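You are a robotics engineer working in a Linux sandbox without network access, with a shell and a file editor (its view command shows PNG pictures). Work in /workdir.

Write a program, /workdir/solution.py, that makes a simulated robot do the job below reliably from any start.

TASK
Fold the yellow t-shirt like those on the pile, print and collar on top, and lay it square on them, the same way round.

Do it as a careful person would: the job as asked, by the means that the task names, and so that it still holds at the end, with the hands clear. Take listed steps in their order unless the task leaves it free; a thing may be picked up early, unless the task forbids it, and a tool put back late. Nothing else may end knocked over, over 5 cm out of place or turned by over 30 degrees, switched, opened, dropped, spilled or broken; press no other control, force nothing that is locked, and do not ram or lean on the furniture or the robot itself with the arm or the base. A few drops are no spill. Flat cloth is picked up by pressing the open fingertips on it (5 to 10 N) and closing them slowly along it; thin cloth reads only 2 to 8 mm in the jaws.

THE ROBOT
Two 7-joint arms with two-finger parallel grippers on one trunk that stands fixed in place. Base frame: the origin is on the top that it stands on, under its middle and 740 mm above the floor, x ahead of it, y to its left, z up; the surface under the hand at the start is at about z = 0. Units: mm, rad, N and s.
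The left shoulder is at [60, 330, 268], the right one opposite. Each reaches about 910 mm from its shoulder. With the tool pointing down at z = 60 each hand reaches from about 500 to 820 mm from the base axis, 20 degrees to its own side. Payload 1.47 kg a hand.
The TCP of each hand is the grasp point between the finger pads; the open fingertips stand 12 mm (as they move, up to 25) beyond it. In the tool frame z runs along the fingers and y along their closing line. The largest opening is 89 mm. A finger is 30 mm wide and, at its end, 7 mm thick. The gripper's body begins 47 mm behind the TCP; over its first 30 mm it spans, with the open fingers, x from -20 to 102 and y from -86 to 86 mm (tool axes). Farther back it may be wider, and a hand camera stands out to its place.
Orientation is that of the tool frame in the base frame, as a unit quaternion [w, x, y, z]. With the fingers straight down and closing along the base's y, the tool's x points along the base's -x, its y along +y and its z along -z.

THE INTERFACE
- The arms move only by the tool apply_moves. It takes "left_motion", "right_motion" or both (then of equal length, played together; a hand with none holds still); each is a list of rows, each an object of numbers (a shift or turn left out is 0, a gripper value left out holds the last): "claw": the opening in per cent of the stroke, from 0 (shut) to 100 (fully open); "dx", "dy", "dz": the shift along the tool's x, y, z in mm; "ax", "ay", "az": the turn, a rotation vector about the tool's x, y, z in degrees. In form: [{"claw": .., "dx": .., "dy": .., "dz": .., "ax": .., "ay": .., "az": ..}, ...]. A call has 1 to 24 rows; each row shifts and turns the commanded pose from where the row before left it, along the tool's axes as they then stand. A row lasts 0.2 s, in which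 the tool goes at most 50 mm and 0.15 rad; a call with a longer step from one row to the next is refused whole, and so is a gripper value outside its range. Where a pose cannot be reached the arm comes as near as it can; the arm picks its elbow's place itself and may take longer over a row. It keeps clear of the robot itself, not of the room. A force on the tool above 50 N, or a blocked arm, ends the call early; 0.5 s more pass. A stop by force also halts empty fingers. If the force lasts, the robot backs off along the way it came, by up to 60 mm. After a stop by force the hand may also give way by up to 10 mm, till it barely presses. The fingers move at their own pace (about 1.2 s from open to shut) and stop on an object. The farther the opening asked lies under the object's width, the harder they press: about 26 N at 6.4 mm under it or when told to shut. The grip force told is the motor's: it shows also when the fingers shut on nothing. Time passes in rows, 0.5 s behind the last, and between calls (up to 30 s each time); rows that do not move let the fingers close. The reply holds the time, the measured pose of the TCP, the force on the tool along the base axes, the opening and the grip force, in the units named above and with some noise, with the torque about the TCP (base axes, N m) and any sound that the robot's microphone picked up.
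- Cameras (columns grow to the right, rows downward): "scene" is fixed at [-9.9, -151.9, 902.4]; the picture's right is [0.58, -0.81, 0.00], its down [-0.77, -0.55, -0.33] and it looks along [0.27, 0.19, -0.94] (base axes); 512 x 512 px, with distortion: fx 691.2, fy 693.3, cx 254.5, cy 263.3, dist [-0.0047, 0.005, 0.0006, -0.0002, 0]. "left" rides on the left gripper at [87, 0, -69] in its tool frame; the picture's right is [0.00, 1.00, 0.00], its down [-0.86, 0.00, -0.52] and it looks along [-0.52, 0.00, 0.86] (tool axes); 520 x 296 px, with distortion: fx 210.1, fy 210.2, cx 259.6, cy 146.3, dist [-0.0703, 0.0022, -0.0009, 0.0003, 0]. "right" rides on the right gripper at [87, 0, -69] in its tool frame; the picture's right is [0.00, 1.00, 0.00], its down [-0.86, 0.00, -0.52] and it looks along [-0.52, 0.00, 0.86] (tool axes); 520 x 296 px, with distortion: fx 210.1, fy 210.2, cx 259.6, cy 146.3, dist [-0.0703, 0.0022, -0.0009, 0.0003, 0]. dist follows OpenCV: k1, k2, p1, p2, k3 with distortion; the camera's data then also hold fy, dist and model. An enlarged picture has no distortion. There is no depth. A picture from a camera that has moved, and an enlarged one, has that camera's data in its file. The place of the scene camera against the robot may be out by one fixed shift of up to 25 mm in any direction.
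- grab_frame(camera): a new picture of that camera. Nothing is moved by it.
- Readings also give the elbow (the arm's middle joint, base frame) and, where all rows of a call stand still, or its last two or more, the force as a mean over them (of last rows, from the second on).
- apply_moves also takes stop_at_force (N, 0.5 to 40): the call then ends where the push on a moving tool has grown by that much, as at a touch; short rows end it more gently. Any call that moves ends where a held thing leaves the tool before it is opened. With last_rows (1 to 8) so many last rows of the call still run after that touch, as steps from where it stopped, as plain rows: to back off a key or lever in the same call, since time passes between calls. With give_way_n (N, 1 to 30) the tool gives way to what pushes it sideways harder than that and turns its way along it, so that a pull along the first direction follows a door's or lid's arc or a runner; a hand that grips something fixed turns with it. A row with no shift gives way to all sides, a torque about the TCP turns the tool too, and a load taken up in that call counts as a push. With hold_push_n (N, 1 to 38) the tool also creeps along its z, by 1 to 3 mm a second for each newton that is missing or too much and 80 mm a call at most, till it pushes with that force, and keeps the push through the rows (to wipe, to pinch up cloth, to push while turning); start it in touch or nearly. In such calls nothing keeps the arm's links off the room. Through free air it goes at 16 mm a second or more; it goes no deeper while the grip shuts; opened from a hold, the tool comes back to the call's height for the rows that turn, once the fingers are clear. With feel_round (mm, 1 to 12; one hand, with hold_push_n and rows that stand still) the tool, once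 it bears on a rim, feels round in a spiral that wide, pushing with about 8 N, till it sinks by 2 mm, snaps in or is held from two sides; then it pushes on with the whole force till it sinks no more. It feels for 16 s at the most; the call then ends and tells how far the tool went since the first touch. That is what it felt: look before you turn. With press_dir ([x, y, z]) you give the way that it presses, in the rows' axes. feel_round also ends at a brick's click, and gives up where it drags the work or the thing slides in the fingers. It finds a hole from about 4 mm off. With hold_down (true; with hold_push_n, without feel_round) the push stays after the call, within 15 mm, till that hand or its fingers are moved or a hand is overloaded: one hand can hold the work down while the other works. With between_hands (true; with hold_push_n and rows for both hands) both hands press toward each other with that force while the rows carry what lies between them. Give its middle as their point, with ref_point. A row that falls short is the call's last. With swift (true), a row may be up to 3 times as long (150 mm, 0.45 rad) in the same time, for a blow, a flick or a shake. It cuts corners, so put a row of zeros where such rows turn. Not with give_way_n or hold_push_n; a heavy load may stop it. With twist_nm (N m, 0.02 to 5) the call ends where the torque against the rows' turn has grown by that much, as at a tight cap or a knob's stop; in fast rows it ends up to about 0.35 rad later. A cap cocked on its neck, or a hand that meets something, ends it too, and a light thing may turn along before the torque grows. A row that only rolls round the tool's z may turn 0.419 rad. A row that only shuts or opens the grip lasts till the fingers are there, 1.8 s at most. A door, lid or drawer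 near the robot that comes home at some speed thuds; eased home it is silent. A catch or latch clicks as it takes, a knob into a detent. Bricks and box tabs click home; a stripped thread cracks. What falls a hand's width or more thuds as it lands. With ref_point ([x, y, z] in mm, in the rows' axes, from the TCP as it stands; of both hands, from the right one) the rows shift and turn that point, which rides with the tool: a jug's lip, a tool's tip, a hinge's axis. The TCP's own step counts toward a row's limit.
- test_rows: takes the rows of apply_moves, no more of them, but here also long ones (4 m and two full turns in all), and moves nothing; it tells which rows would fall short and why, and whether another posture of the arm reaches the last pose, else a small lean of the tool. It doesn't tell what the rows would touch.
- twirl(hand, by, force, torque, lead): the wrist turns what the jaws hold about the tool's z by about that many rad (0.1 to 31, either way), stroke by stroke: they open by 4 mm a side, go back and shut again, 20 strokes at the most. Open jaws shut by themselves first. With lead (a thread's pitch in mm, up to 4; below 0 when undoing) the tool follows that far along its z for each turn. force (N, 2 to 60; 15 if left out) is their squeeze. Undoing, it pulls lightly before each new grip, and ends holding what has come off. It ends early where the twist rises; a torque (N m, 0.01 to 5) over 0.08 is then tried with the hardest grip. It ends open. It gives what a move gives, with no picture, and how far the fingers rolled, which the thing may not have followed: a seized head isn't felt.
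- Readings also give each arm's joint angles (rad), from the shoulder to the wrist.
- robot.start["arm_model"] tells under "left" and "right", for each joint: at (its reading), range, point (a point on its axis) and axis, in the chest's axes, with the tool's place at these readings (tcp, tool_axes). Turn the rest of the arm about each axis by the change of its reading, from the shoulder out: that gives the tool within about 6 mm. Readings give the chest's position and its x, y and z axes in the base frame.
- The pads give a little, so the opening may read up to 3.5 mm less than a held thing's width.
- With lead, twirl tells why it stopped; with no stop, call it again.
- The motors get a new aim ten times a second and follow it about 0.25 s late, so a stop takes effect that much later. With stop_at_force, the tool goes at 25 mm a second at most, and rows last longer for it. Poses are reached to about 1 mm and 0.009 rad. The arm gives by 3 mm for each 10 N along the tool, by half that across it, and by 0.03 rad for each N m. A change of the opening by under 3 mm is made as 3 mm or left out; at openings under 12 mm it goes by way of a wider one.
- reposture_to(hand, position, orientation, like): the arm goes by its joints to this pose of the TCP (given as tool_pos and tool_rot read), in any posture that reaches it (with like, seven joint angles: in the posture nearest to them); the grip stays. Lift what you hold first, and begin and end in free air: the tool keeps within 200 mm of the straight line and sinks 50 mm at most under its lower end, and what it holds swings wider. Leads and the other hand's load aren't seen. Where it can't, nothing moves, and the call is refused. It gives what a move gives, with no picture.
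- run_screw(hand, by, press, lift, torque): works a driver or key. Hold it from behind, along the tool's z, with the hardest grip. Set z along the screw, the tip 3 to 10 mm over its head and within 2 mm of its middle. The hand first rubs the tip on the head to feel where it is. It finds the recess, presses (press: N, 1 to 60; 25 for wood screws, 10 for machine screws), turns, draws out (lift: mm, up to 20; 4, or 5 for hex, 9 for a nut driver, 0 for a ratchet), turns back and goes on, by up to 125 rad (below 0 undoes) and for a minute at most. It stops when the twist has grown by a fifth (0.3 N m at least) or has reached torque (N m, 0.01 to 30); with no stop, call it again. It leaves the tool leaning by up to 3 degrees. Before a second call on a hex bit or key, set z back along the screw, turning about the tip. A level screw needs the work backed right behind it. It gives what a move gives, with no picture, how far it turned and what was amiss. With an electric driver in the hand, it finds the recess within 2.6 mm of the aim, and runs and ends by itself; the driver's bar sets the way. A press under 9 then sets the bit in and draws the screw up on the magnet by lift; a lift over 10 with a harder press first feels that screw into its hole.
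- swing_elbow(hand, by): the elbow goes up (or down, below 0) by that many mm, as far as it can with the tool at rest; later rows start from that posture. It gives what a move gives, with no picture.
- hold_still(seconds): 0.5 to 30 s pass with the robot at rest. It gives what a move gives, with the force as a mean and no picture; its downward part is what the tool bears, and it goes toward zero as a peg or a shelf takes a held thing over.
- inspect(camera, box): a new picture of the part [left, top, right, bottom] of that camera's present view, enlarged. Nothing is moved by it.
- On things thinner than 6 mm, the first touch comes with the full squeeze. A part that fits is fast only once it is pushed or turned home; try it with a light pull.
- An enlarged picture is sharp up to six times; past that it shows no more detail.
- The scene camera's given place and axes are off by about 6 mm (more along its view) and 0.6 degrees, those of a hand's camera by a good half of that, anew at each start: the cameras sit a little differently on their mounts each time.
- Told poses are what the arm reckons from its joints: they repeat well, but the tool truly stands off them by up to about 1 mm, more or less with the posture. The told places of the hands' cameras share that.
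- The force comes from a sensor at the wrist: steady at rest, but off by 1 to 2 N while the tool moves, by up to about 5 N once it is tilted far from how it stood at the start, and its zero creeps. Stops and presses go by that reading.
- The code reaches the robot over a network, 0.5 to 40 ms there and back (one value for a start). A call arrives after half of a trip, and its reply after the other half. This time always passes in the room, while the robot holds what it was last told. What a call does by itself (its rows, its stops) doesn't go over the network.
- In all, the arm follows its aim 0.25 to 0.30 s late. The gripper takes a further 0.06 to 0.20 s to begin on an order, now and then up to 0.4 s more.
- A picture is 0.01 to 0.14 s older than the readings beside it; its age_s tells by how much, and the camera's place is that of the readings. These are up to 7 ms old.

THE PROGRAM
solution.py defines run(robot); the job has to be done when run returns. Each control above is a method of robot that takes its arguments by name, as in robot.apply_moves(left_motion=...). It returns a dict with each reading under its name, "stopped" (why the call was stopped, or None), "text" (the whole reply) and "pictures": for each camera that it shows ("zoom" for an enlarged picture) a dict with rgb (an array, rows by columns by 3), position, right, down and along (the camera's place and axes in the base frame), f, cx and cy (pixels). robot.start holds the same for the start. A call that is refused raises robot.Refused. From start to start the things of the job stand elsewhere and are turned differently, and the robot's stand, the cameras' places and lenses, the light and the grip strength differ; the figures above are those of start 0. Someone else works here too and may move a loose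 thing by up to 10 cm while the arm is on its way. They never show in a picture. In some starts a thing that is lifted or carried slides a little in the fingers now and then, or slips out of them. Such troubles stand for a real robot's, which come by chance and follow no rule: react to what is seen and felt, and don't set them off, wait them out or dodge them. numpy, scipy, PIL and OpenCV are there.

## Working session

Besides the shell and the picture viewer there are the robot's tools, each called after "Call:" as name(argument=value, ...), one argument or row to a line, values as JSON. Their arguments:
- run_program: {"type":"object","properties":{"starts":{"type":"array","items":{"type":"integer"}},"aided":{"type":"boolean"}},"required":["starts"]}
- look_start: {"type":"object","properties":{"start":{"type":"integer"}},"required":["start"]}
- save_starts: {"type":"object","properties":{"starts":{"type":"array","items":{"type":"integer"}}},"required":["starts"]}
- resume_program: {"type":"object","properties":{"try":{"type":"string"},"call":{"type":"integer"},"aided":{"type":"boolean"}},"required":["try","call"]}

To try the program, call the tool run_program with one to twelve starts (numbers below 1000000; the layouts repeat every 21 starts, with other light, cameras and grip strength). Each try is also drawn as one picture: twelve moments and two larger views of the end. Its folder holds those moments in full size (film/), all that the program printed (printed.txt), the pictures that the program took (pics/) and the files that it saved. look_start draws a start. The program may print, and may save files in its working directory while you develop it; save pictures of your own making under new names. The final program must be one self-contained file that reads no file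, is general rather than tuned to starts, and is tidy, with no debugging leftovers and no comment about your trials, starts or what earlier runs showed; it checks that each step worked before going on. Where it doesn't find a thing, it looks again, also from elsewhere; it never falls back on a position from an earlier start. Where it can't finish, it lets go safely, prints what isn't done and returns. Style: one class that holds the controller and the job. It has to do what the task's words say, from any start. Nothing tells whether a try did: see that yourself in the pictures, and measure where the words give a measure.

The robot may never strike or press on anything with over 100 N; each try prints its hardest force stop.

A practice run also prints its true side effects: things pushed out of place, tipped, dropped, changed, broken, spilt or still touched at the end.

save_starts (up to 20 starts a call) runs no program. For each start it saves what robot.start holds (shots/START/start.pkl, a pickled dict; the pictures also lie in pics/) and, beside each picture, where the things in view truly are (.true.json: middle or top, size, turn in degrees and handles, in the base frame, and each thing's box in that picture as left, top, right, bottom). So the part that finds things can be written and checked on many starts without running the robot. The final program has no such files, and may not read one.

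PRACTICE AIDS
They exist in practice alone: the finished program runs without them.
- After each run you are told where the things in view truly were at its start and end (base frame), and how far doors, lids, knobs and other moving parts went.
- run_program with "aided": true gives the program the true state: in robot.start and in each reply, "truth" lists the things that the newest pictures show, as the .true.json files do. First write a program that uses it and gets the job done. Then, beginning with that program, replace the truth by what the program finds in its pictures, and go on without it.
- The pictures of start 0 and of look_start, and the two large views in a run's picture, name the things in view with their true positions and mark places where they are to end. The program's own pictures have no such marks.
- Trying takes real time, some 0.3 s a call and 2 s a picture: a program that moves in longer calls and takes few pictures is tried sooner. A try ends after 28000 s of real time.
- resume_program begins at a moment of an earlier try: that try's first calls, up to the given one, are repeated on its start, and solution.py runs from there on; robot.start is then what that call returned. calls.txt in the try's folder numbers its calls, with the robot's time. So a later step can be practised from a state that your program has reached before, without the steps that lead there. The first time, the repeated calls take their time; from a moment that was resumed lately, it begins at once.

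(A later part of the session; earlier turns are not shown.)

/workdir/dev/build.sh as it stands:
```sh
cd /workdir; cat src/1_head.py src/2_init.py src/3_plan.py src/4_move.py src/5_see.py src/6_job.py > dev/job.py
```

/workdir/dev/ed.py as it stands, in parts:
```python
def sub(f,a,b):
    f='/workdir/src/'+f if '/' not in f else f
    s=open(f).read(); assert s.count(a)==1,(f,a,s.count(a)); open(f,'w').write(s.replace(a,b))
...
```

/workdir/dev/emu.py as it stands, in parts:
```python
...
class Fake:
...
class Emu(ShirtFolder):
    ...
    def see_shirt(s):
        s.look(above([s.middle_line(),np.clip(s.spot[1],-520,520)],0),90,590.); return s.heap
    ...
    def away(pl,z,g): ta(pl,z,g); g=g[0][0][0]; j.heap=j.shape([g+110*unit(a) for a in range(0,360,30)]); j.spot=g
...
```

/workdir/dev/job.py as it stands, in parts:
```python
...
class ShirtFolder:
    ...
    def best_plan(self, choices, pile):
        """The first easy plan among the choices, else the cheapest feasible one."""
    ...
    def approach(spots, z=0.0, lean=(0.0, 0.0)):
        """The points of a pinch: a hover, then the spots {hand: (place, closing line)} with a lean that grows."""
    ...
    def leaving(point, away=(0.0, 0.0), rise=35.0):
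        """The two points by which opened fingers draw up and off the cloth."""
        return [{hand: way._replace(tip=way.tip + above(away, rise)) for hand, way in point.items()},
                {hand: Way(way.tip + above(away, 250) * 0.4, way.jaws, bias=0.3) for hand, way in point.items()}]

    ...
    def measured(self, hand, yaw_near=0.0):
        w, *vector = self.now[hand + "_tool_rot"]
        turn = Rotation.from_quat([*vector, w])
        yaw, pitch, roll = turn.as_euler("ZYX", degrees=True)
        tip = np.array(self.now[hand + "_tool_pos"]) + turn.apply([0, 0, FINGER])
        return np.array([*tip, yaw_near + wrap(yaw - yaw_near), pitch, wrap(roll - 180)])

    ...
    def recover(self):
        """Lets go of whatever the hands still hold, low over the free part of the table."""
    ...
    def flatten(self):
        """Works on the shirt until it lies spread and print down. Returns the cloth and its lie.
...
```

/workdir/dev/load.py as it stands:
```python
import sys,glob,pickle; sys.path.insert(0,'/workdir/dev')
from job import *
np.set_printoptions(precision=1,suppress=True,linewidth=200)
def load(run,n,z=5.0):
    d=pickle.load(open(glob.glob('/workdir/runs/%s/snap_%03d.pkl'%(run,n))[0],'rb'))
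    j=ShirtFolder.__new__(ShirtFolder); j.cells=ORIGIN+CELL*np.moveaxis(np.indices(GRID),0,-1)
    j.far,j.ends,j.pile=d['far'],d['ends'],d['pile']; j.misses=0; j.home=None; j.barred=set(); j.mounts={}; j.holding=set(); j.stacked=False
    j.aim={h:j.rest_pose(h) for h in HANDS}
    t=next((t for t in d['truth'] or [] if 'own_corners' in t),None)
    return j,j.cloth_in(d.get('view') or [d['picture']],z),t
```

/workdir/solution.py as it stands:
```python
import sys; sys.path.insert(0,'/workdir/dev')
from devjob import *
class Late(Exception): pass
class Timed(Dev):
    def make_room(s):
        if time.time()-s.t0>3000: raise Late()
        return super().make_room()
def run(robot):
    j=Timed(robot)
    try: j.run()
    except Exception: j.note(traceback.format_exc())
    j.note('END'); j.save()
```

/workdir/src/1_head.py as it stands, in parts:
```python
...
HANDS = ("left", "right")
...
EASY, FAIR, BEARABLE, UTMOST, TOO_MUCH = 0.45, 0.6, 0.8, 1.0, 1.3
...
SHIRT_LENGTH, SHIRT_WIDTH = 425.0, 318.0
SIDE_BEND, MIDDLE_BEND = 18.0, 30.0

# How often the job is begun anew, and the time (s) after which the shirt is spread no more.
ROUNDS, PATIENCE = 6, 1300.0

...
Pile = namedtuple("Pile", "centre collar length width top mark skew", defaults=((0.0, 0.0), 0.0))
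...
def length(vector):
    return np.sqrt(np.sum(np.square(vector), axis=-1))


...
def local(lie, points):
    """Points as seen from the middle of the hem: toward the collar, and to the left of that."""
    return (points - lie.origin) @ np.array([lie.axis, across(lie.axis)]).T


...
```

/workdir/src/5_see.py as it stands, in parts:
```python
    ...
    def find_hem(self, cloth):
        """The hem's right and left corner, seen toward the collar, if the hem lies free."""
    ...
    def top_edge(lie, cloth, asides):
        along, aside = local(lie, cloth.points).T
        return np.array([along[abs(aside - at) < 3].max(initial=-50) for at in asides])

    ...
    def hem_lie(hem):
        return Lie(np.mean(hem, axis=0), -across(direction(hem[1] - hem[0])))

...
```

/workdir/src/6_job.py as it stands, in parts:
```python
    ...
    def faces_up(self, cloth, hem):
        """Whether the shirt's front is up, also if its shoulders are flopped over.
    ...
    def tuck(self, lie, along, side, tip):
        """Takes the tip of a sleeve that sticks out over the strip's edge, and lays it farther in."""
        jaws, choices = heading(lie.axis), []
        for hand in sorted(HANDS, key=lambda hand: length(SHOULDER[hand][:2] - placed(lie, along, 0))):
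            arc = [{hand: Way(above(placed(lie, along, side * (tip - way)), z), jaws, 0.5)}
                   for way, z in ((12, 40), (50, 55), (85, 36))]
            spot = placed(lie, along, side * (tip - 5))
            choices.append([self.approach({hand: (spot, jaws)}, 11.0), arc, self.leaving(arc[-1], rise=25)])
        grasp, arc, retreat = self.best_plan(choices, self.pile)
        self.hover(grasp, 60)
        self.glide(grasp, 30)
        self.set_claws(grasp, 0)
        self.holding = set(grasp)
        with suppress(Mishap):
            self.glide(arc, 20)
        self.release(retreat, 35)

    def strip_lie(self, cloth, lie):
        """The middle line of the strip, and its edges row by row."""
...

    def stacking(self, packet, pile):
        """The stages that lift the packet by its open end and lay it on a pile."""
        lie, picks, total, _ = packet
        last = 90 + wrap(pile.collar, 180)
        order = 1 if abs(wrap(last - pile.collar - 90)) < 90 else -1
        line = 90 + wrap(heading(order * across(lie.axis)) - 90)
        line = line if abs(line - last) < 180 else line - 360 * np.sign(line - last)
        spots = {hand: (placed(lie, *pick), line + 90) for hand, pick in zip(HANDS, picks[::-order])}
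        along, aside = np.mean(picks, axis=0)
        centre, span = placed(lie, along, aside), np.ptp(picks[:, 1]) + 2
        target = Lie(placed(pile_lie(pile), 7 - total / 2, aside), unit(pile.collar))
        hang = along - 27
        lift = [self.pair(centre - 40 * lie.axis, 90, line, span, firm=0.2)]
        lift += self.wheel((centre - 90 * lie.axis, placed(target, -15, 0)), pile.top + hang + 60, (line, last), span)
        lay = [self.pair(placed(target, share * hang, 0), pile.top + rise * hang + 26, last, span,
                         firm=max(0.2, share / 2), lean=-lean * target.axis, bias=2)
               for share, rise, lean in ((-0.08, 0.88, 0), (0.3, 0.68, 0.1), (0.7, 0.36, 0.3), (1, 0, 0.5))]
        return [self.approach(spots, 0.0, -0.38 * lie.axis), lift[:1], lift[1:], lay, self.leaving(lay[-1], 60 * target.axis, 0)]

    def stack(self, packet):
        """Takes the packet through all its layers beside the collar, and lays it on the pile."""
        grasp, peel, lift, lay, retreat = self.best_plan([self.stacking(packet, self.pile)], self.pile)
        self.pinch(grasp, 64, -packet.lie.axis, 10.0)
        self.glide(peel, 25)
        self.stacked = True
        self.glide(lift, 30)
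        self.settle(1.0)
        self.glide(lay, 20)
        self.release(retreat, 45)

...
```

```bash
cd /workdir; cp -r src tmp/src_pre051; cat > tmp/e2.py <<'EOF'
import sys; sys.path.insert(0,'/workdir/dev')
from ed import *
sub('1_head.py','''# How often the job is begun anew, and the time (s) after which the shirt is spread no more.
ROUNDS, PATIENCE = 6, 1300.0''','''# How often the job is begun, up to what time (s), and the time after which the shirt is spread no more.
ROUNDS, LAST_ROUND, PATIENCE = 6, 1200.0, 1400.0''')
sub('6_job.py','''    def stacking(self, packet, pile):
        """The stages that lift the packet by its open end and lay it on a pile."""''','''    def stacking(self, packet, pile, away=60.0):
        """The stages that lift the packet by its open end, lay it on a pile and draw the fingers that far away."""''')
sub('6_job.py','''        return [self.approach(spots, 0.0, -0.38 * lie.axis), lift[:1], lift[1:], lay, self.leaving(lay[-1], 60 * target.axis, 0)]
''','''        retreat = self.leaving(lay[-1], away * target.axis, 0)
        return [self.approach(spots, 0.0, -0.38 * lie.axis), lift[:1], lift[1:], lay, retreat]
''')
sub('6_job.py','''        grasp, peel, lift, lay, retreat = self.best_plan([self.stacking(packet, self.pile)], self.pile)
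''','''        choices = [self.stacking(packet, self.pile, away) for away in (60, 52, 44, 36)]
        easy = next(([stages] for stages in choices if self.plan(stages, self.pile).strain < FAIR), choices)
        grasp, peel, lift, lay, retreat = self.best_plan(easy, self.pile)
''')
sub('6_job.py','''                with suppress(Mishap):
                    self.recover()
        for step''','''                with suppress(Mishap):
                    self.recover()
            if self.now["t"] > LAST_ROUND:
                break
        for step''')
EOF
python tmp/e2.py; bash dev/build.sh
cat > dev/logged_tail.py <<'EOF'


import os, time, pickle, traceback
np.set_printoptions(precision=1,suppress=True,linewidth=200)
class Proxy:
    def __init__(s,robot): s._r=robot; s.n=0; s.Refused=robot.Refused; s.start=robot.start; s.t=0
    def __getattr__(s,name):
        f=getattr(s._r,name)
        def g(**k):
            s.n+=1; r=f(**k); s.t=r.get('t',s.t)
            return r
        return g
STATE=('far','ends','pile','home','spot','aim','holding','stacked','mounts','misses','barred')
def plain(v):
    return tuple(v) if isinstance(v,Pile) else v
class Dev(ShirtFolder):
    def __init__(s,robot):
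        s.t0=time.time(); s.plans=[]
        super().__init__(Proxy(robot))
    def save(s):
        with open('state_%03d.pkl'%s.robot.n,'wb') as f: pickle.dump({k:plain(getattr(s,k)) for k in STATE},f)
    def note(s,*w):
        if s.plans: w=w+('plans',*s.plans[-4:]); s.plans=[]
        with open('log.txt','a') as f: print(f'[{time.time()-s.t0:.0f}s t={s.robot.t:.0f} c{s.robot.n}]',*w,file=f)
    def command(s,name,**k):
        super().command(name,**k)
        q=s.now
        extra=[l for l in q['text'].split('\n') if not l.startswith(('left_','right_','chest','t:')) and 'joints allow' not in l and 'as much as was asked' not in l]
        with open('moves.txt','a') as f:
            print(f'[{time.time()-s.t0:.0f}s t={s.robot.t:.0f} c{s.robot.n}]',name,{a:(len(b) if 'motion' in a else b) for a,b in k.items() if a not in('position','orientation','like')},*[f"{h[0]}:{np.round(s.measured(h)).astype(int).tolist()} F{q[h+'_wrist_force']} T{q[h+'_wrist_torque']} o{q[h+'_opening']} q3={q[h+'_joint angles'][2]:.1f} e{np.round(q[h+'_elbow']).astype(int).tolist()}" for h in HANDS],q['stopped'] or '',extra or '',file=f)
    def snap(s,hand,*a):
        p=super().snap(hand,*a)
        with open('snap_%03d.pkl'%s.robot.n,'wb') as f: pickle.dump(dict(picture=p[-1],view=p,truth=None,far=s.far,ends=s.ends,pile=plain(s.pile)),f)
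        return p
    def plan(s,*a):
        p=super().plan(*a); s.plans=s.plans+[f'{p.cost:.0f}/{p.strain:.2f}']; return p
def traced(name,save=False):
    def f(s,*a,**k):
        if save: s.save()
        s.note('>',name,*[np.round(x) if isinstance(x,np.ndarray) else x for x in a if not isinstance(x,(Cloth,dict,Push,Packet))],*[x[:3] for x in a if isinstance(x,Push)],*k.items())
        r=getattr(ShirtFolder,name)(s,*a,**k)
        if name in('find_pile','check_pile'): s.note('  pile',s.pile,round(s.far),np.round(s.ends))
        if name=='see_shirt': s.note('  area',len(r.points)*4,'print',len(r.printed)*4)
        if name=='stretch': s.note('  span',length((s.aim['left']-s.aim['right'])[:2]).round(),s.now['stopped'])
        if name=='pinch': s.note('  grip',[s.now[h+'_opening'] for h in a[0]])
        if name=='faces_up': s.note('  up',r)
        return r
    setattr(Dev,name,f)
for n in 'find_pile check_pile see_shirt return_pile'.split(): traced(n,True)
for n in 'halve tuck trail spread stretch lay_out fold_side stack shove bring_pile pinch take_away set_down faces_up'.split(): traced(n)
def run(robot):
    j=Dev(robot)
    try: j.run()
    except Exception: j.note(traceback.format_exc()); print(traceback.format_exc())
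    j.note('END'); j.save()
EOF
cat dev/job.py dev/logged_tail.py > tmp/logged_solution.py
python - <<'EOF'
import re
s=open('/workdir/dev/load.py').read()
s=s.replace("j.far,j.ends,j.pile=d['far'],d['ends'],d['pile']","j.far,j.ends,j.pile=d['far'],d['ends'],d['pile'] and Pile(*d['pile'])")
open('/workdir/dev/load.py','w').write(s)
EOF
cat dev/snaps.py; cat tmp/seq.py; python -m pyflakes dev/job.py 2>&1 | head; bash dev/emuall.sh -4 | grep -E "!!|FALSE|== 2 "
```

```text
"snaps.py 'RUNGLOB:n1,n2|all' ... [box=x0,x1,y0,y1] [res=2] : top views of the program's looks"
import sys,glob,pickle; sys.path.insert(0,'/workdir/dev')
from cam import *
box=(60,640,-420,380); res=2; z=3; files=[]
for a in sys.argv[1:]:
    if a.startswith('box='): box=[int(v) for v in a[4:].split(',')]
    elif a.startswith('res='): res=float(a[4:])
    elif a.startswith('z='): z=float(a[2:])
    else:
        r,_,ns=a.partition(':')
        for d in sorted(glob.glob('/workdir/runs/%s'%(r if 'start' in r else r+'*'))):
            fs=sorted(glob.glob(d+'/snap_*.pkl'))
            if ns.startswith('s'): fs=eval('fs[%s]'%ns[1:].replace('..',':'))
            elif ns: fs=[f for f in fs if str(int(f[-7:-4])) in ns.split(',')]
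            files+=fs
ims=[]; x0,x1,y0,y1=box
px=lambda p:(int((y1-p[1])/res),int((x1-p[0])/res))
for f in files:
    d=pickle.load(open(f,'rb')); im=ortho(d['picture'],*box,res,z)[0].copy()
    for x in range(-(-x0//100)*100,x1,100): im[px((x,0))[1]-1,::5]=255
    for y in range(-(-y0//100)*100,y1,100): im[::5,px((0,y))[0]-1]=255 if y else (255,0,0)
    for t in d['truth'] or []:
        if 'own_corners' in t:
            for n,p in zip('HHSSN',t['own_corners']+[t['neck']]): cv2.putText(im,n,(px(p)[0]-4,px(p)[1]+4),0,.4,(255,0,0),1)
    cv2.putText(im,f.split('/')[-2].replace('_start','s')+' c'+f[-7:-4],(4,14),0,.45,(255,255,255),1); ims.append(im)
cols=max(1,1650//ims[0].shape[1])
while len(ims)>cols and len(ims)%cols: ims.append(ims[0]*0)
Image.fromarray(np.vstack([np.hstack(ims[i:i+cols]) for i in range(0,len(ims),cols)])).save('/workdir/tmp/a.png')
import re,glob,sys
for b in sys.argv[1:]:
  for d in sorted(glob.glob(f'/workdir/runs/{b}_start*')):
    out=[]
    try: L=open(d+'/log.txt').read().split('\n')
    except: continue
    for l in L:
        m=re.search(r'c(\d+)\]\s+area (\d+) print (\d+)',l)
        if m: out.append(f'{int(m.group(2))//1000}'+('p' if int(m.group(3))>1500 else '')+f'@{m.group(1)}')
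        m=re.search(r'> (trail|spread|lay_out|fold_side|set_down|halve|stack|tuck|take_away)',l)
        if m:
            k={'trail':'T','spread':'S','lay_out':'L','fold_side':'F','set_down':'D','halve':'H','stack':'K','tuck':'U','take_away':'A'}[m.group(1)]
            if k=='S': k+='+' if re.search(r'\] 1 ',l) else '-'
            out.append(k)
        m=re.search(r'span (\d+)',l)
        if m: out[-1]+=f'({m.group(1)})'
        if re.search('slipped|missed|no room|reach|MISHAP|free way',l): out.append('!'+l.split('] ')[1][:22].replace(' ','_'))
    s=' '.join(out); print(d[-11:],s if '-a' in sys.argv else s.split(' F')[0]+(' F' if ' F' in s else ''))
python3.13: No module named pyflakes
== 2 room fold:8/0.04 fold:5/0.03 halve:16/0.14 bring:92/1.23 stack:72/0.49 return 14s
```

```bash
cd /workdir; cat > tmp/flat_off.py <<'EOF'
import sys,re,os; sys.path.insert(0,'/workdir/dev')
from load import *
from emu import Emu,Fake
import job
class Done(Exception): pass
for run in sys.argv[1:]:
    L=open(f'/workdir/runs/{run}/log.txt').read()
    ns=[int(m) for m in re.findall(r'c(\d+)\]\s+area',L.split('> fold_side')[0])]
    j0,_,_=load(run,ns[0]); j=Emu(0,np.random.default_rng(0)); j.far,j.ends=j0.far,j0.ends
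    it=iter(ns); out=[]
    def room():
        n=next(it,None)
        if n is None: raise Done()
        k,c,t=load(run,n); j.pile=k.pile; j.spot=c.points.mean(0); j.see_shirt(); out.append(f'@{n}'); return c
    j.heap=None; j.make_room=room
    j.note=lambda *w: out.append('!'+str(w[0]))
    for name in ('trail','spread','lay_out','faces_up'):
        def f(*a,name=name,**k):
            r=getattr(Emu,name)(j,*a,**k); out.append(name+(f'={r}' if name in('lay_out','faces_up') else '')); return r
        setattr(j,name,f)
    try: j.flatten(); out.append('FLAT')
    except Done: out.append('...')
    print(run,' '.join(out),flush=True)
EOF
export OMP_NUM_THREADS=1; (python tmp/flat_off.py 050_start64 050_start66 050_start72 050_start73 050_start78 050_start82 > tmp/o1.txt 2>&1 &) ; python tmp/flat_off.py 050_start70 050_start74 050_start75 050_start77 050_start80 050_start81; sleep 15; cat tmp/o1.txt; python tmp/seq.py 050
python - <<'EOF'
import ast,re
s=open('/workdir/dev/job.py').read(); t=ast.parse(s)
names=[n.name for n in ast.walk(t) if isinstance(n,(ast.FunctionDef,ast.ClassDef))]
for n in t.body:
    if isinstance(n,ast.Assign): names+=[x.id for x in ast.walk(n.targets[0]) if isinstance(x,ast.Name)]
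    if isinstance(n,(ast.Import,ast.ImportFrom)): names+=[(a.asname or a.name) for a in n.names]
print('unused',[n for n in names if len(re.findall(r'\b'+n+r'\b',s))<2])
for f in ast.walk(t):
    if isinstance(f,ast.FunctionDef):
        st={x.id for x in ast.walk(f) if isinstance(x,ast.Name) and isinstance(x.ctx,ast.Store)}|{a.arg for a in f.args.args}
        ld={x.id for x in ast.walk(f) if isinstance(x,ast.Name) and isinstance(x.ctx,ast.Load)}
        if st-ld-{'_','self'}: print(f.name,st-ld-{'_','self'})
print(max(len(l) for l in s.split('\n')))
EOF
```

```text
050_start70 @32 trail @45 trail @58 trail @71 spread @86 spread @101 trail @114 spread @129 spread ...
050_start74 @32 trail @47 trail @60 spread @75 spread @90 faces_up=True lay_out=True @107 spread @122 faces_up=True lay_out=True @141 faces_up=True faces_up=True lay_out=False spread @157 faces_up=False lay_out=True ...
050_start75 @36 trail @49 spread @64 spread @79 faces_up=False lay_out=True @100 faces_up=False FLAT
050_start77 @32 trail @44 trail @57 spread @72 spread @87 faces_up=False lay_out=True @105 faces_up=False FLAT
050_start80 @33 trail @46 trail @59 spread @74 spread @89 faces_up=True lay_out=True @107 faces_up=False FLAT
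050_start81 @32 trail @46 spread @62 spread @83 trail @96 spread @111 spread @128 faces_up=False lay_out=True @145 faces_up=False FLAT
050_start64 @30 trail @47 trail @81 trail @93 spread @106 spread @121 trail @136 spread @152 faces_up=True lay_out=True ...
050_start66 @33 trail @47 trail @60 spread @75 spread @90 trail @103 spread @118 faces_up=False lay_out=True @135 faces_up=True faces_up=True lay_out=False spread @151 faces_up=False lay_out=True ...
050_start72 @32 trail @46 trail @58 spread @73 spread @88 faces_up=False lay_out=True @105 faces_up=False FLAT
050_start73 @34 trail @46 trail @58 spread @73 faces_up=True lay_out=True @90 faces_up=False FLAT
050_start78 @32 trail @44 trail @56 trail @70 spread @85 spread @100 faces_up=True lay_out=True @119 faces_up=False FLAT
050_start82 @32 trail @42 trail @57 spread ...
050_start64 35@30 A D 24@47 24@81 T 54@93 T 57@106 S+(429) 90@121 S-(438) 114p@136 L S-(311) 91@152 L
050_start66 35@33 T 56@47 T 50p@60 S+(450) 71p@75 S-(371) 116p@90 T 63p@103 S+(474) 109@118 L 140p@135 L S-(389) 101@151 L
050_start70 34@32 T 46@45 T 45@58 T 49@71 S+(415) 62@86 S-(340) 103@101 T 51@114 S+(480) 93p@129 S-(480)
050_start72 34@32 T 58@46 T 48@58 S+(490) 103@73 S-(480) 119@88 L 138@105 F
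050_start73 33@34 33@46 T 56@58 S+(472) 101@73 L 145@90 F
050_start74 34@32 T 65p@47 T 60p@60 S+(477) 50@75 S-(350) 94@90 L 99p@107 S-(395) 100p@122 L 141p@141 L S-(391) 108@157 L
050_start75 35@36 T 52@49 S+(477) 92@64 S-(477) 109@79 L 137@100 F
050_start77 34@32 T 63@44 T 53@57 S+(480) 88@72 S-(476) 102@87 L 134@105 F
050_start78 34@32 T 41@44 T 55@56 T 51p@70 S+(480) 67p@85 S-(472) 95p@100 L 139@119 F
050_start80 34@33 T 56@46 T 61p@59 S+(480) 102p@74 S-(480) 115p@89 L 137@107 F
050_start81 34@32 T 52@46 S+(456) 91p@62 S- !the_cloth_slipped_out D 57p@83 T 63@96 S+(480) 93@111 S-(480) 115@128 L 138@145 F
050_start82 34@32 34@42 T 57@57 S+(474) !MISHAP_the_shirt_is_no !MISHAP_the_shirt_is_no !MISHAP_the_shirt_is_no !MISHAP_the_shirt_is_no
unused ['__init__', 'MIDDLE_BEND']
128
```

```bash
cd /workdir; sed -i 's/^SIDE_BEND, MIDDLE_BEND = 18.0, 30.0/SIDE_BEND = 18.0/' src/1_head.py; bash dev/build.sh; cat > tmp/face.py <<'EOF'
import sys,re,os; sys.path.insert(0,'/workdir/dev')
from load import *
for d in sorted(glob.glob('/workdir/runs/04[5-9]_*')+glob.glob('/workdir/runs/050_*')):
    run=d.split('/')[-1]
    try: L=open(d+'/log.txt').read()
    except: continue
    for n in [int(m) for m in re.findall(r'c(\d+)\] > lay_out',L)]:
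        try: j,c,t=load(run,n)
        except Exception as e: continue
        hem=j.find_hem(c)
        if not hem or not t: continue
        lie=j.hem_lie(hem); oc=np.array(t['own_corners']); h=local(lie,oc[:2,:2])
        top=j.top_edge(lie,c,[0])[0]
        print(run,n,'up',j.faces_up(c,hem),'chir',int(h[0,1]>h[1,1]),'hem',h.round().ravel(),'top',round(top),'print',len(c.printed)*4,round(local(lie,c.printed)[:,0].min()) if len(c.printed) else '','neck',local(lie,np.array(t['neck'][:2])).round())
EOF
python tmp/face.py
```

```text
046_start21 90 up True chir 1 hem [   1.  166.   -4. -150.] top 414 print 4848 228 neck [411.  37.]
046_start23 87 up False chir 0 hem [  29. -138.   -0.  154.] top 373 print 0  neck [376.  -2.]
046_start26 99 up False chir 0 hem [   1. -135.    0.  139.] top 336 print 0  neck [357. -74.]
046_start26 115 up True chir 1 hem [  20.  130.   -6. -141.] top 415 print 5920 243 neck [398. -12.]
046_start26 130 up False chir 0 hem [  11. -142.   -4.  151.] top 314 print 472 303 neck [215.  44.]
046_start27 163 up True chir 1 hem [  -3.  142.   -4. -133.] top 397 print 5100 206 neck [397.  19.]
046_start29 70 up True chir 0 hem [   3. -147.    2.  146.] top 294 print 0  neck [186.  11.]
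046_start29 87 up True chir 1 hem [  16.  146.    6. -144.] top 419 print 6068 240 neck [418.  -8.]
046_start29 106 up False chir 0 hem [   6. -163.    0.  154.] top 324 print 0  neck [239.   7.]
046_start30 90 up False chir 0 hem [  13. -148.   -4.  144.] top 373 print 0  neck [373. -23.]
046_start33 78 up False chir 0 hem [  12. -143.   -4.  160.] top 306 print 0  neck [223.  -1.]
046_start33 139 up True chir 1 hem [  -3.  150.   -1. -156.] top 379 print 4544 224 neck [381.  -9.]
046_start34 63 up True chir 1 hem [   5.  147.   10. -151.] top 266 print 0  neck [174. -11.]
046_start36 88 up False chir 0 hem [  30. -144.   15.  148.] top 317 print 0  neck [309. -13.]
046_start37 73 up True chir 0 hem [  -0. -124.   -9.  154.] top 353 print 520 250 neck [396. -37.]
046_start37 89 up True chir 1 hem [   8.  133.   37. -117.] top 413 print 5100 228 neck [414.  -3.]
046_start37 107 up False chir 0 hem [  12. -150.   17.  136.] top 324 print 0  neck [236.  43.]
047_start42 74 up False chir 1 hem [   3.  127.    1. -161.] top 219 print 580 225 neck [292. 179.]
047_start42 143 up True chir 1 hem [   4.  147.    8. -121.] top 331 print 6664 219 neck [264.   8.]
047_start43 150 up True chir 1 hem [   4.  154.   -3. -151.] top 355 print 6364 224 neck [296.  -5.]
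047_start44 88 up False chir 0 hem [  -1. -140.   -6.  151.] top 358 print 0  neck [362.  -2.]
047_start46 89 up False chir 0 hem [  13. -132.   -7.  148.] top 411 print 0  neck [396. -35.]
047_start46 165 up True chir 1 hem [  -1.  147.   18. -152.] top 376 print 4784 217 neck [378.  12.]
047_start47 111 up True chir 1 hem [  34.  109.   -1. -155.] top 395 print 5020 209 neck [381.  51.]
047_start47 147 up False chir 0 hem [  72. -132.   -0.  163.] top 344 print 0  neck [338. -94.]
047_start48 161 up True chir 1 hem [   1.  139.   11. -137.] top 343 print 7252 218 neck [293.   9.]
047_start50 72 up False chir 0 hem [  15. -159.   25.  122.] top 309 print 0  neck [212.  19.]
047_start50 88 up True chir 1 hem [  20.  150.   42. -121.] top 422 print 5460 247 neck [424.  -5.]
047_start50 104 up False chir 0 hem [   2. -159.    8.  142.] top 311 print 0  neck [228.  -1.]
047_start55 63 up True chir 1 hem [  19.  141.   -1. -151.] top 281 print 0  neck [204. -13.]
047_start57 161 up False chir 0 hem [  15. -154.   40.  117.] top 318 print 0  neck [312.  37.]
047_start58 92 up True chir 1 hem [  -2.  135.   -1. -144.] top 365 print 4452 221 neck [365.   1.]
047_start61 73 up True chir 1 hem [  17.  137.    9. -150.] top 234 print 0  neck [127. -24.]
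047_start62 97 up True chir 1 hem [  11.  150.    1. -149.] top 301 print 0  neck [186. -19.]
050_start64 136 up True chir 1 hem [ -14.  148.   -5. -134.] top 422 print 4812 231 neck [418.  35.]
050_start64 152 up True chir 0 hem [ 109. -103.   -3.  175.] top 300 print 0  neck [ 240. -118.]
050_start66 118 up False chir 0 hem [   3. -149.   13.  154.] top 316 print 0  neck [226.  10.]
050_start66 135 up True chir 1 hem [  11.  145.   22. -152.] top 426 print 5860 244 neck [427.  12.]
050_start66 151 up False chir 0 hem [  12. -158.    3.  155.] top 305 print 296 304 neck [210.  14.]
050_start72 88 up False chir 0 hem [   5. -155.   -5.  156.] top 340 print 0  neck [272.  -6.]
050_start73 73 up True chir 1 hem [  15.  157.    1. -148.] top 298 print 0  neck [181. -10.]
050_start74 90 up True chir 0 hem [ 10. 141. 272. 180.] top 299 print 416 130 neck [180. -49.]
050_start74 122 up True chir 1 hem [  -1.  160.   -1. -162.] top 271 print 4376 225 neck [196.  -7.]
050_start74 141 up True chir 1 hem [   4.  162.   -1. -157.] top 421 print 6376 229 neck [423. -12.]
050_start74 157 up False chir 0 hem [  29. -155.   19.  152.] top 322 print 0  neck [239.  -7.]
050_start75 79 up False chir 0 hem [   6. -145.   -9.  157.] top 320 print 0  neck [235.   0.]
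050_start77 87 up False chir 0 hem [  17. -128.   10.  160.] top 306 print 0  neck [254.   6.]
050_start78 100 up True chir 1 hem [  -6.  153.    2. -132.] top 267 print 5484 178 neck [239. -12.]
050_start80 89 up True chir 1 hem [   2.  150.   -3. -158.] top 326 print 5876 222 neck [275.  -6.]
050_start81 128 up False chir 0 hem [   1. -156.   -3.  159.] top 330 print 0  neck [265.  -8.]
```

```bash
cd /workdir; bash dev/build.sh; cat dev/job.py dev/logged_tail.py > solution.py; rm -rf tmp/src_051; cp -r src tmp/src_051; mkdir -p tmp/chk; cd tmp/chk; python - <<'EOF'
import sys; sys.path.insert(0,'/workdir')
import solution, numpy as np
sys.path.insert(0,'/workdir/dev')
from emu import Fake
f=Fake(); f.start={}
r0=f.reply
def reply():
    r=r0(); r['text']='x'
    for h in ('left','right'): r.update({h+'_wrist_force':[0,0,0],h+'_wrist_torque':[0,0,0],h+'_elbow':[0,0,0]})
    return r
f.reply=reply
solution.run(f)
EOF
cat log.txt | head -30; cat moves.txt | cut -c1-200
```

```text
Traceback (most recent call last):
  File "/workdir/solution.py", line 1700, in run
    try: j.run()
         ~~~~~^^
  File "/workdir/solution.py", line 1627, in run
    self.find_pile()
    ~~~~~~~~~~~~~~^^
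  File "/workdir/solution.py", line 1688, in f
    r=getattr(ShirtFolder,name)(s,*a,**k)
  File "/workdir/solution.py", line 867, in find_pile
    prints, things = self.survey()
                     ~~~~~~~~~~~^^
  File "/workdir/solution.py", line 806, in survey
    views = [[self.picture(hand)] for hand in HANDS]
              ~~~~~~~~~~~~^^^^^^
  File "/workdir/solution.py", line 743, in picture
    picture = self.robot.grab_frame(camera=hand)["pictures"][hand]
              ^^^^^^^^^^^^^^^^^^^^^
  File "/workdir/solution.py", line 1655, in __getattr__
    f=getattr(s._r,name)
AttributeError: 'Fake' object has no attribute 'grab_frame'

[0s t=0 c1] > find_pile
[0s t=0 c4] Traceback (most recent call last):
  File "/workdir/solution.py", line 1700, in run
    try: j.run()
         ~~~~~^^
  File "/workdir/solution.py", line 1627, in run
    self.find_pile()
    ~~~~~~~~~~~~~~^^
  File "/workdir/solution.py", line 1688, in f
    r=getattr(ShirtFolder,name)(s,*a,**k)
  File "/workdir/solution.py", line 867, in find_pile
    prints, things = self.survey()
                     ~~~~~~~~~~~^^
  File "/workdir/solution.py", line 806, in survey
    views = [[self.picture(hand)] for hand in HANDS]
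              ~~~~~~~~~~~~^^^^^^
  File "/workdir/solution.py", line 743, in picture
    picture = self.robot.grab_frame(camera=hand)["pictures"][hand]
              ^^^^^^^^^^^^^^^^^^^^^
  File "/workdir/solution.py", line 1655, in __getattr__
    f=getattr(s._r,name)
AttributeError: 'Fake' object has no attribute 'grab_frame'

[0s t=0 c4] END
[0s t=0 c2] reposture_to {'hand': 'right'} l:[400, 440, 260, 0, 0, 0] F[0, 0, 0] T[0, 0, 0] o88.0 q3=-0.0 e[0, 0, 0] r:[450, -220, 460, 0, -20, 0] F[0, 0, 0] T[0, 0, 0] o88.0 q3=0.0 e[0, 0, 0]  ['x']
[0s t=0 c3] reposture_to {'hand': 'left'} l:[450, 220, 460, 0, -20, 0] F[0, 0, 0] T[0, 0, 0] o88.0 q3=0.0 e[0, 0, 0] r:[450, -220, 460, 0, -20, 0] F[0, 0, 0] T[0, 0, 0] o88.0 q3=0.0 e[0, 0, 0]  ['x']
[0s t=0 c4] apply_moves {'left_motion': 1, 'right_motion': 1} l:[450, 220, 460, 0, -20, 0] F[0, 0, 0] T[0, 0, 0] o7 q3=-0.0 e[0, 0, 0] r:[450, -220, 460, 0, -20, 0] F[0, 0, 0] T[0, 0, 0] o7 q3=-0.0 e[
```

Call:
run_program(
  starts=[84,85,86,89,90,92,93,94,97,99,103,104],
  aided=false,
)

```text
start 84: the program ran to its end; ended at 1211 s after 610 calls; force stops 0; side effects: none; picture: runs/051_start84/film.png
truly, at the start (base frame, mm): yellow t-shirt middle [197.0, -81.0, 26.0], its own corners (two of the hem, then the upper outer ends) [[213.0, -91.0, 1.0], [191.0, -28.0, 1.0], [176.0, 11.0, 5.0], [248.0, -166.0, 1.0]], the middle of its top edge [218.0, 32.0, 1.0], 24% lying open; folded yellow t-shirt middle [265.0, -425.0, 52.0], turned -96.0 degrees; folded yellow t-shirt middle [270.0, -424.0, 31.0], turned -95.0 degrees; folded yellow t-shirt middle [264.0, -432.0, 10.0], turned -97.0 degrees
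truly, at the end (base frame, mm): yellow t-shirt middle [400.0, 188.0, 13.0], its own corners (two of the hem, then the upper outer ends) [[444.0, 44.0, 2.0], [508.0, -23.0, 6.0], [270.0, 105.0, 1.0], [411.0, 226.0, 36.0]], the middle of its top edge [322.0, 352.0, 2.0], 45% lying open; folded yellow t-shirt middle [265.0, -425.0, 52.0], turned -96.0 degrees; folded yellow t-shirt middle [270.0, -424.0, 31.0], turned -95.0 degrees; folded yellow t-shirt middle [264.0, -432.0, 10.0], turned -97.0 degrees
Not done: an arm has no room

start 85: the program ran to its end; ended at 1466 s after 699 calls; force stops 0; side effects: none; picture: runs/051_start85/film.png
truly, at the start (base frame, mm): yellow t-shirt middle [215.0, 195.0, 26.0], its own corners (two of the hem, then the upper outer ends) [[233.0, 189.0, 1.0], [197.0, 245.0, 1.0], [173.0, 281.0, 5.0], [284.0, 124.0, 1.0]], the middle of its top edge [210.0, 310.0, 1.0], 24% lying open; folded yellow t-shirt middle [204.0, -80.0, 52.0], turned -104.0 degrees; folded yellow t-shirt middle [210.0, -82.0, 31.0], turned -103.0 degrees; folded yellow t-shirt middle [203.0, -85.0, 10.0], turned -105.0 degrees
truly, at the end (base frame, mm): yellow t-shirt middle [438.0, 22.0, 12.0], its own corners (two of the hem, then the upper outer ends) [[497.0, -230.0, 10.0], [424.0, -30.0, 2.0], [364.0, 203.0, 12.0], [404.0, -139.0, 17.0]], the middle of its top edge [380.0, 127.0, 3.0], 36% lying open
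Not done: the shirt would not lie flat

start 86: the program ran to its end; ended at 1386 s after 686 calls; force stops 0; side effects: none; picture: runs/051_start86/film.png
truly, at the start (base frame, mm): yellow t-shirt middle [349.0, 244.0, 26.0], its own corners (two of the hem, then the upper outer ends) [[335.0, 256.0, 1.0], [348.0, 190.0, 1.0], [356.0, 149.0, 5.0], [312.0, 335.0, 1.0]], the middle of its top edge [311.0, 135.0, 1.0], 24% lying open; folded yellow t-shirt middle [221.0, 534.0, 52.0], turned 91.0 degrees; folded yellow t-shirt middle [213.0, 528.0, 31.0], turned 92.0 degrees; folded yellow t-shirt middle [221.0, 536.0, 10.0], turned 89.0 degrees
truly, at the end (base frame, mm): yellow t-shirt middle [226.0, 546.0, 76.0], its own corners (two of the hem, then the upper outer ends) [[127.0, 516.0, 70.0], [127.0, 567.0, 72.0], [225.0, 587.0, 71.0], [263.0, 461.0, 70.0]], the middle of its top edge [146.0, 544.0, 69.0], 25% lying open; folded yellow t-shirt middle [221.0, 535.0, 52.0], turned 91.0 degrees; folded yellow t-shirt middle [213.0, 528.0, 31.0], turned 92.0 degrees; folded yellow t-shirt middle [221.0, 536.0, 10.0], turned 89.0 degrees
Not done: the shirt does not lie square on the pile

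start 89: the program ran to its end; ended at 726 s after 346 calls; force stops 0; side effects: none; picture: runs/051_start89/film.png
truly, at the start (base frame, mm): yellow t-shirt middle [321.0, -74.0, 26.0], its own corners (two of the hem, then the upper outer ends) [[305.0, -64.0, 1.0], [327.0, -127.0, 1.0], [342.0, -166.0, 5.0], [270.0, 11.0, 1.0]], the middle of its top edge [300.0, -187.0, 1.0], 24% lying open; folded yellow t-shirt middle [326.0, 253.0, 52.0], turned 120.0 degrees; folded yellow t-shirt middle [324.0, 251.0, 31.0], turned 121.0 degrees; folded yellow t-shirt middle [326.0, 259.0, 10.0], turned 119.0 degrees
truly, at the end (base frame, mm): yellow t-shirt middle [331.0, 254.0, 78.0], its own corners (two of the hem, then the upper outer ends) [[262.0, 190.0, 64.0], [262.0, 222.0, 69.0], [295.0, 288.0, 77.0], [356.0, 272.0, 67.0]], the middle of its top edge [232.0, 201.0, 65.0], 25% lying open; folded yellow t-shirt middle [318.0, 249.0, 52.0], turned 124.0 degrees; folded yellow t-shirt middle [318.0, 247.0, 31.0], turned 125.0 degrees; folded yellow t-shirt middle [318.0, 247.0, 10.0], turned 125.0 degrees
The shirt lies folded on the pile.

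start 90: the program ran to its end; ended at 737 s after 369 calls; force stops 0; side effects: none; picture: runs/051_start90/film.png
truly, at the start (base frame, mm): yellow t-shirt middle [358.0, 182.0, 26.0], its own corners (two of the hem, then the upper outer ends) [[341.0, 190.0, 1.0], [370.0, 130.0, 1.0], [388.0, 92.0, 5.0], [299.0, 261.0, 1.0]], the middle of its top edge [348.0, 67.0, 1.0], 24% lying open; folded yellow t-shirt middle [218.0, 549.0, 52.0], turned 61.0 degrees; folded yellow t-shirt middle [213.0, 543.0, 31.0], turned 62.0 degrees; folded yellow t-shirt middle [221.0, 546.0, 10.0], turned 59.0 degrees
truly, at the end (base frame, mm): yellow t-shirt middle [227.0, 547.0, 79.0], its own corners (two of the hem, then the upper outer ends) [[145.0, 583.0, 74.0], [177.0, 626.0, 67.0], [290.0, 565.0, 71.0], [179.0, 519.0, 80.0]], the middle of its top edge [140.0, 616.0, 71.0], 26% lying open; folded yellow t-shirt middle [210.0, 555.0, 52.0], turned 59.0 degrees; folded yellow t-shirt middle [205.0, 549.0, 31.0], turned 60.0 degrees; folded yellow t-shirt middle [206.0, 550.0, 10.0], turned 60.0 degrees
The shirt lies folded on the pile.

start 92: the program ran to its end; ended at 398 s after 198 calls; force stops 0; side effects: none; picture: runs/051_start92/film.png
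truly, at the start (base frame, mm): yellow t-shirt middle [249.0, 135.0, 26.0], its own corners (two of the hem, then the upper outer ends) [[266.0, 127.0, 1.0], [234.0, 186.0, 1.0], [213.0, 223.0, 5.0], [313.0, 59.0, 1.0]], the middle of its top edge [252.0, 250.0, 1.0], 24% lying open; folded yellow t-shirt middle [259.0, -148.0, 52.0], turned -62.0 degrees; folded yellow t-shirt middle [261.0, -146.0, 31.0], turned -61.0 degrees; folded yellow t-shirt middle [259.0, -154.0, 10.0], turned -64.0 degrees
truly, at the end (base frame, mm): yellow t-shirt middle [241.0, -154.0, 76.0], its own corners (two of the hem, then the upper outer ends) [[329.0, -65.0, 77.0], [339.0, -137.0, 75.0], [269.0, -252.0, 57.0], [196.0, -114.0, 71.0]], the middle of its top edge [340.0, -121.0, 70.0], 27% lying open; folded yellow t-shirt middle [258.0, -153.0, 52.0], turned -62.0 degrees; folded yellow t-shirt middle [261.0, -151.0, 31.0], turned -62.0 degrees; folded yellow t-shirt middle [258.0, -153.0, 10.0], turned -62.0 degrees
The shirt lies folded on the pile.

start 93: the program ran to its end; ended at 419 s after 210 calls; force stops 0; side effects: none; picture: runs/051_start93/film.png
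truly, at the start (base frame, mm): yellow t-shirt middle [291.0, 351.0, 26.0], its own corners (two of the hem, then the upper outer ends) [[277.0, 363.0, 1.0], [288.0, 297.0, 1.0], [295.0, 256.0, 5.0], [257.0, 443.0, 1.0]], the middle of its top edge [250.0, 243.0, 1.0], 24% lying open; folded yellow t-shirt middle [291.0, 692.0, 52.0], turned 75.0 degrees; folded yellow t-shirt middle [285.0, 693.0, 31.0], turned 76.0 degrees; folded yellow t-shirt middle [292.0, 696.0, 10.0], turned 73.0 degrees
truly, at the end (base frame, mm): yellow t-shirt middle [306.0, 698.0, 76.0], its own corners (two of the hem, then the upper outer ends) [[200.0, 686.0, 75.0], [233.0, 775.0, 73.0], [324.0, 772.0, 71.0], [298.0, 642.0, 71.0]], the middle of its top edge [201.0, 723.0, 64.0], 28% lying open; folded yellow t-shirt middle [296.0, 695.0, 52.0], turned 77.0 degrees; folded yellow t-shirt middle [290.0, 696.0, 31.0], turned 78.0 degrees; folded yellow t-shirt middle [292.0, 696.0, 10.0], turned 77.0 degrees
The shirt lies folded on the pile.

start 94: the program ran to its end; ended at 1446 s after 720 calls; force stops 0; side effects: none; picture: runs/051_start94/film.png
truly, at the start (base frame, mm): yellow t-shirt middle [308.0, -216.0, 26.0], its own corners (two of the hem, then the upper outer ends) [[294.0, -203.0, 1.0], [303.0, -270.0, 1.0], [309.0, -311.0, 5.0], [276.0, -123.0, 1.0]], the middle of its top edge [263.0, -322.0, 1.0], 24% lying open; folded yellow t-shirt middle [277.0, 111.0, 52.0], turned 79.0 degrees; folded yellow t-shirt middle [272.0, 114.0, 31.0], turned 80.0 degrees; folded yellow t-shirt middle [279.0, 118.0, 10.0], turned 78.0 degrees
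truly, at the end (base frame, mm): yellow t-shirt middle [387.0, -68.0, 10.0], its own corners (two of the hem, then the upper outer ends) [[485.0, -150.0, 2.0], [201.0, -214.0, 6.0], [187.0, 13.0, 5.0], [531.0, 41.0, 2.0]], the middle of its top edge [392.0, 48.0, 15.0], 59% lying open; folded yellow t-shirt middle [276.0, 111.0, 52.0], turned 78.0 degrees; folded yellow t-shirt middle [271.0, 115.0, 31.0], turned 79.0 degrees; folded yellow t-shirt middle [271.0, 114.0, 10.0], turned 79.0 degrees
Not done: the shirt would not lie flat

start 97: the program ran to its end; ended at 757 s after 368 calls; force stops 0; side effects: none; picture: runs/051_start97/film.png
truly, at the start (base frame, mm): yellow t-shirt middle [267.0, 328.0, 26.0], its own corners (two of the hem, then the upper outer ends) [[251.0, 338.0, 1.0], [274.0, 275.0, 1.0], [289.0, 236.0, 5.0], [215.0, 412.0, 1.0]], the middle of its top edge [247.0, 215.0, 1.0], 23% lying open; folded yellow t-shirt middle [214.0, 640.0, 52.0], turned 83.0 degrees; folded yellow t-shirt middle [208.0, 640.0, 31.0], turned 84.0 degrees; folded yellow t-shirt middle [215.0, 647.0, 10.0], turned 81.0 degrees
truly, at the end (base frame, mm): yellow t-shirt middle [231.0, 657.0, 77.0], its own corners (two of the hem, then the upper outer ends) [[120.0, 653.0, 72.0], [131.0, 682.0, 72.0], [204.0, 682.0, 71.0], [264.0, 578.0, 79.0]], the middle of its top edge [121.0, 669.0, 77.0], 24% lying open; folded yellow t-shirt middle [217.0, 654.0, 52.0], turned 81.0 degrees; folded yellow t-shirt middle [211.0, 656.0, 31.0], turned 81.0 degrees
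The shirt lies folded on the pile.

start 99: the program ran to its end; ended at 593 s after 334 calls; force stops 0; side effects: none; picture: runs/051_start99/film.png
truly, at the start (base frame, mm): yellow t-shirt middle [233.0, 148.0, 26.0], its own corners (two of the hem, then the upper outer ends) [[214.0, 147.0, 1.0], [268.0, 108.0, 1.0], [303.0, 84.0, 5.0], [143.0, 188.0, 1.0]], the middle of its top edge [280.0, 43.0, 1.0], 24% lying open; folded yellow t-shirt middle [290.0, 512.0, 52.0], turned 81.0 degrees; folded yellow t-shirt middle [285.0, 514.0, 31.0], turned 82.0 degrees; folded yellow t-shirt middle [292.0, 520.0, 10.0], turned 79.0 degrees
truly, at the end (base frame, mm): yellow t-shirt middle [266.0, 6.0, 9.0], its own corners (two of the hem, then the upper outer ends) [[324.0, -204.0, 4.0], [263.0, -188.0, 11.0], [200.0, 100.0, 9.0], [253.0, 85.0, 7.0]], the middle of its top edge [242.0, 201.0, 2.0], 50% lying open; folded yellow t-shirt middle [285.0, 514.0, 31.0], turned 82.0 degrees; folded yellow t-shirt middle [290.0, 512.0, 52.0], turned 81.0 degrees; folded yellow t-shirt middle [292.0, 520.0, 10.0], turned 79.0 degrees
Not done: an arm has no free way; an arm has no free way

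start 103: the program ran to its end; ended at 1436 s after 693 calls; force stops 0; side effects: none; picture: runs/051_start103/film.png
truly, at the start (base frame, mm): yellow t-shirt middle [216.0, -133.0, 26.0], its own corners (two of the hem, then the upper outer ends) [[197.0, -129.0, 1.0], [239.0, -181.0, 1.0], [265.0, -214.0, 5.0], [140.0, -69.0, 1.0]], the middle of its top edge [232.0, -247.0, 1.0], 24% lying open; folded yellow t-shirt middle [274.0, 281.0, 52.0], turned 82.0 degrees; folded yellow t-shirt middle [268.0, 283.0, 31.0], turned 83.0 degrees; folded yellow t-shirt middle [275.0, 290.0, 10.0], turned 81.0 degrees
truly, at the end (base frame, mm): yellow t-shirt middle [298.0, -36.0, 11.0], its own corners (two of the hem, then the upper outer ends) [[415.0, -227.0, 8.0], [196.0, -210.0, 12.0], [182.0, 125.0, 26.0], [281.0, -1.0, 2.0]], the middle of its top edge [295.0, 66.0, 2.0], 58% lying open; folded yellow t-shirt middle [280.0, 283.0, 52.0], turned 84.0 degrees; folded yellow t-shirt middle [274.0, 283.0, 31.0], turned 85.0 degrees; folded yellow t-shirt middle [278.0, 284.0, 10.0], turned 83.0 degrees
Not done: the shirt would not lie flat

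start 104: the program ran to its end; ended at 1420 s after 697 calls; force stops 0; side effects: kid pile was pushed out of place; picture: runs/051_start104/film.png
truly, at the start (base frame, mm): yellow t-shirt middle [332.0, -228.0, 26.0], its own corners (two of the hem, then the upper outer ends) [[314.0, -220.0, 1.0], [346.0, -279.0, 1.0], [366.0, -316.0, 5.0], [268.0, -152.0, 1.0]], the middle of its top edge [327.0, -342.0, 1.0], 24% lying open; folded yellow t-shirt middle [263.0, 88.0, 52.0], turned 105.0 degrees; folded yellow t-shirt middle [258.0, 80.0, 31.0], turned 106.0 degrees; folded yellow t-shirt middle [262.0, 86.0, 10.0], turned 104.0 degrees
truly, at the end (base frame, mm): yellow t-shirt middle [366.0, 533.0, 33.0], its own corners (two of the hem, then the upper outer ends) [[302.0, 561.0, 2.0], [328.0, 574.0, 7.0], [344.0, 607.0, -10.0], [415.0, 446.0, 1.0]], the middle of its top edge [421.0, 546.0, 29.0], 21% lying open; folded yellow t-shirt middle [232.0, 208.0, 52.0], turned 103.0 degrees; folded yellow t-shirt middle [227.0, 199.0, 31.0], turned 104.0 degrees; folded yellow t-shirt middle [229.0, 201.0, 10.0], turned 103.0 degrees
Not done: there is no room to fold; the pile is not back in its place
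```

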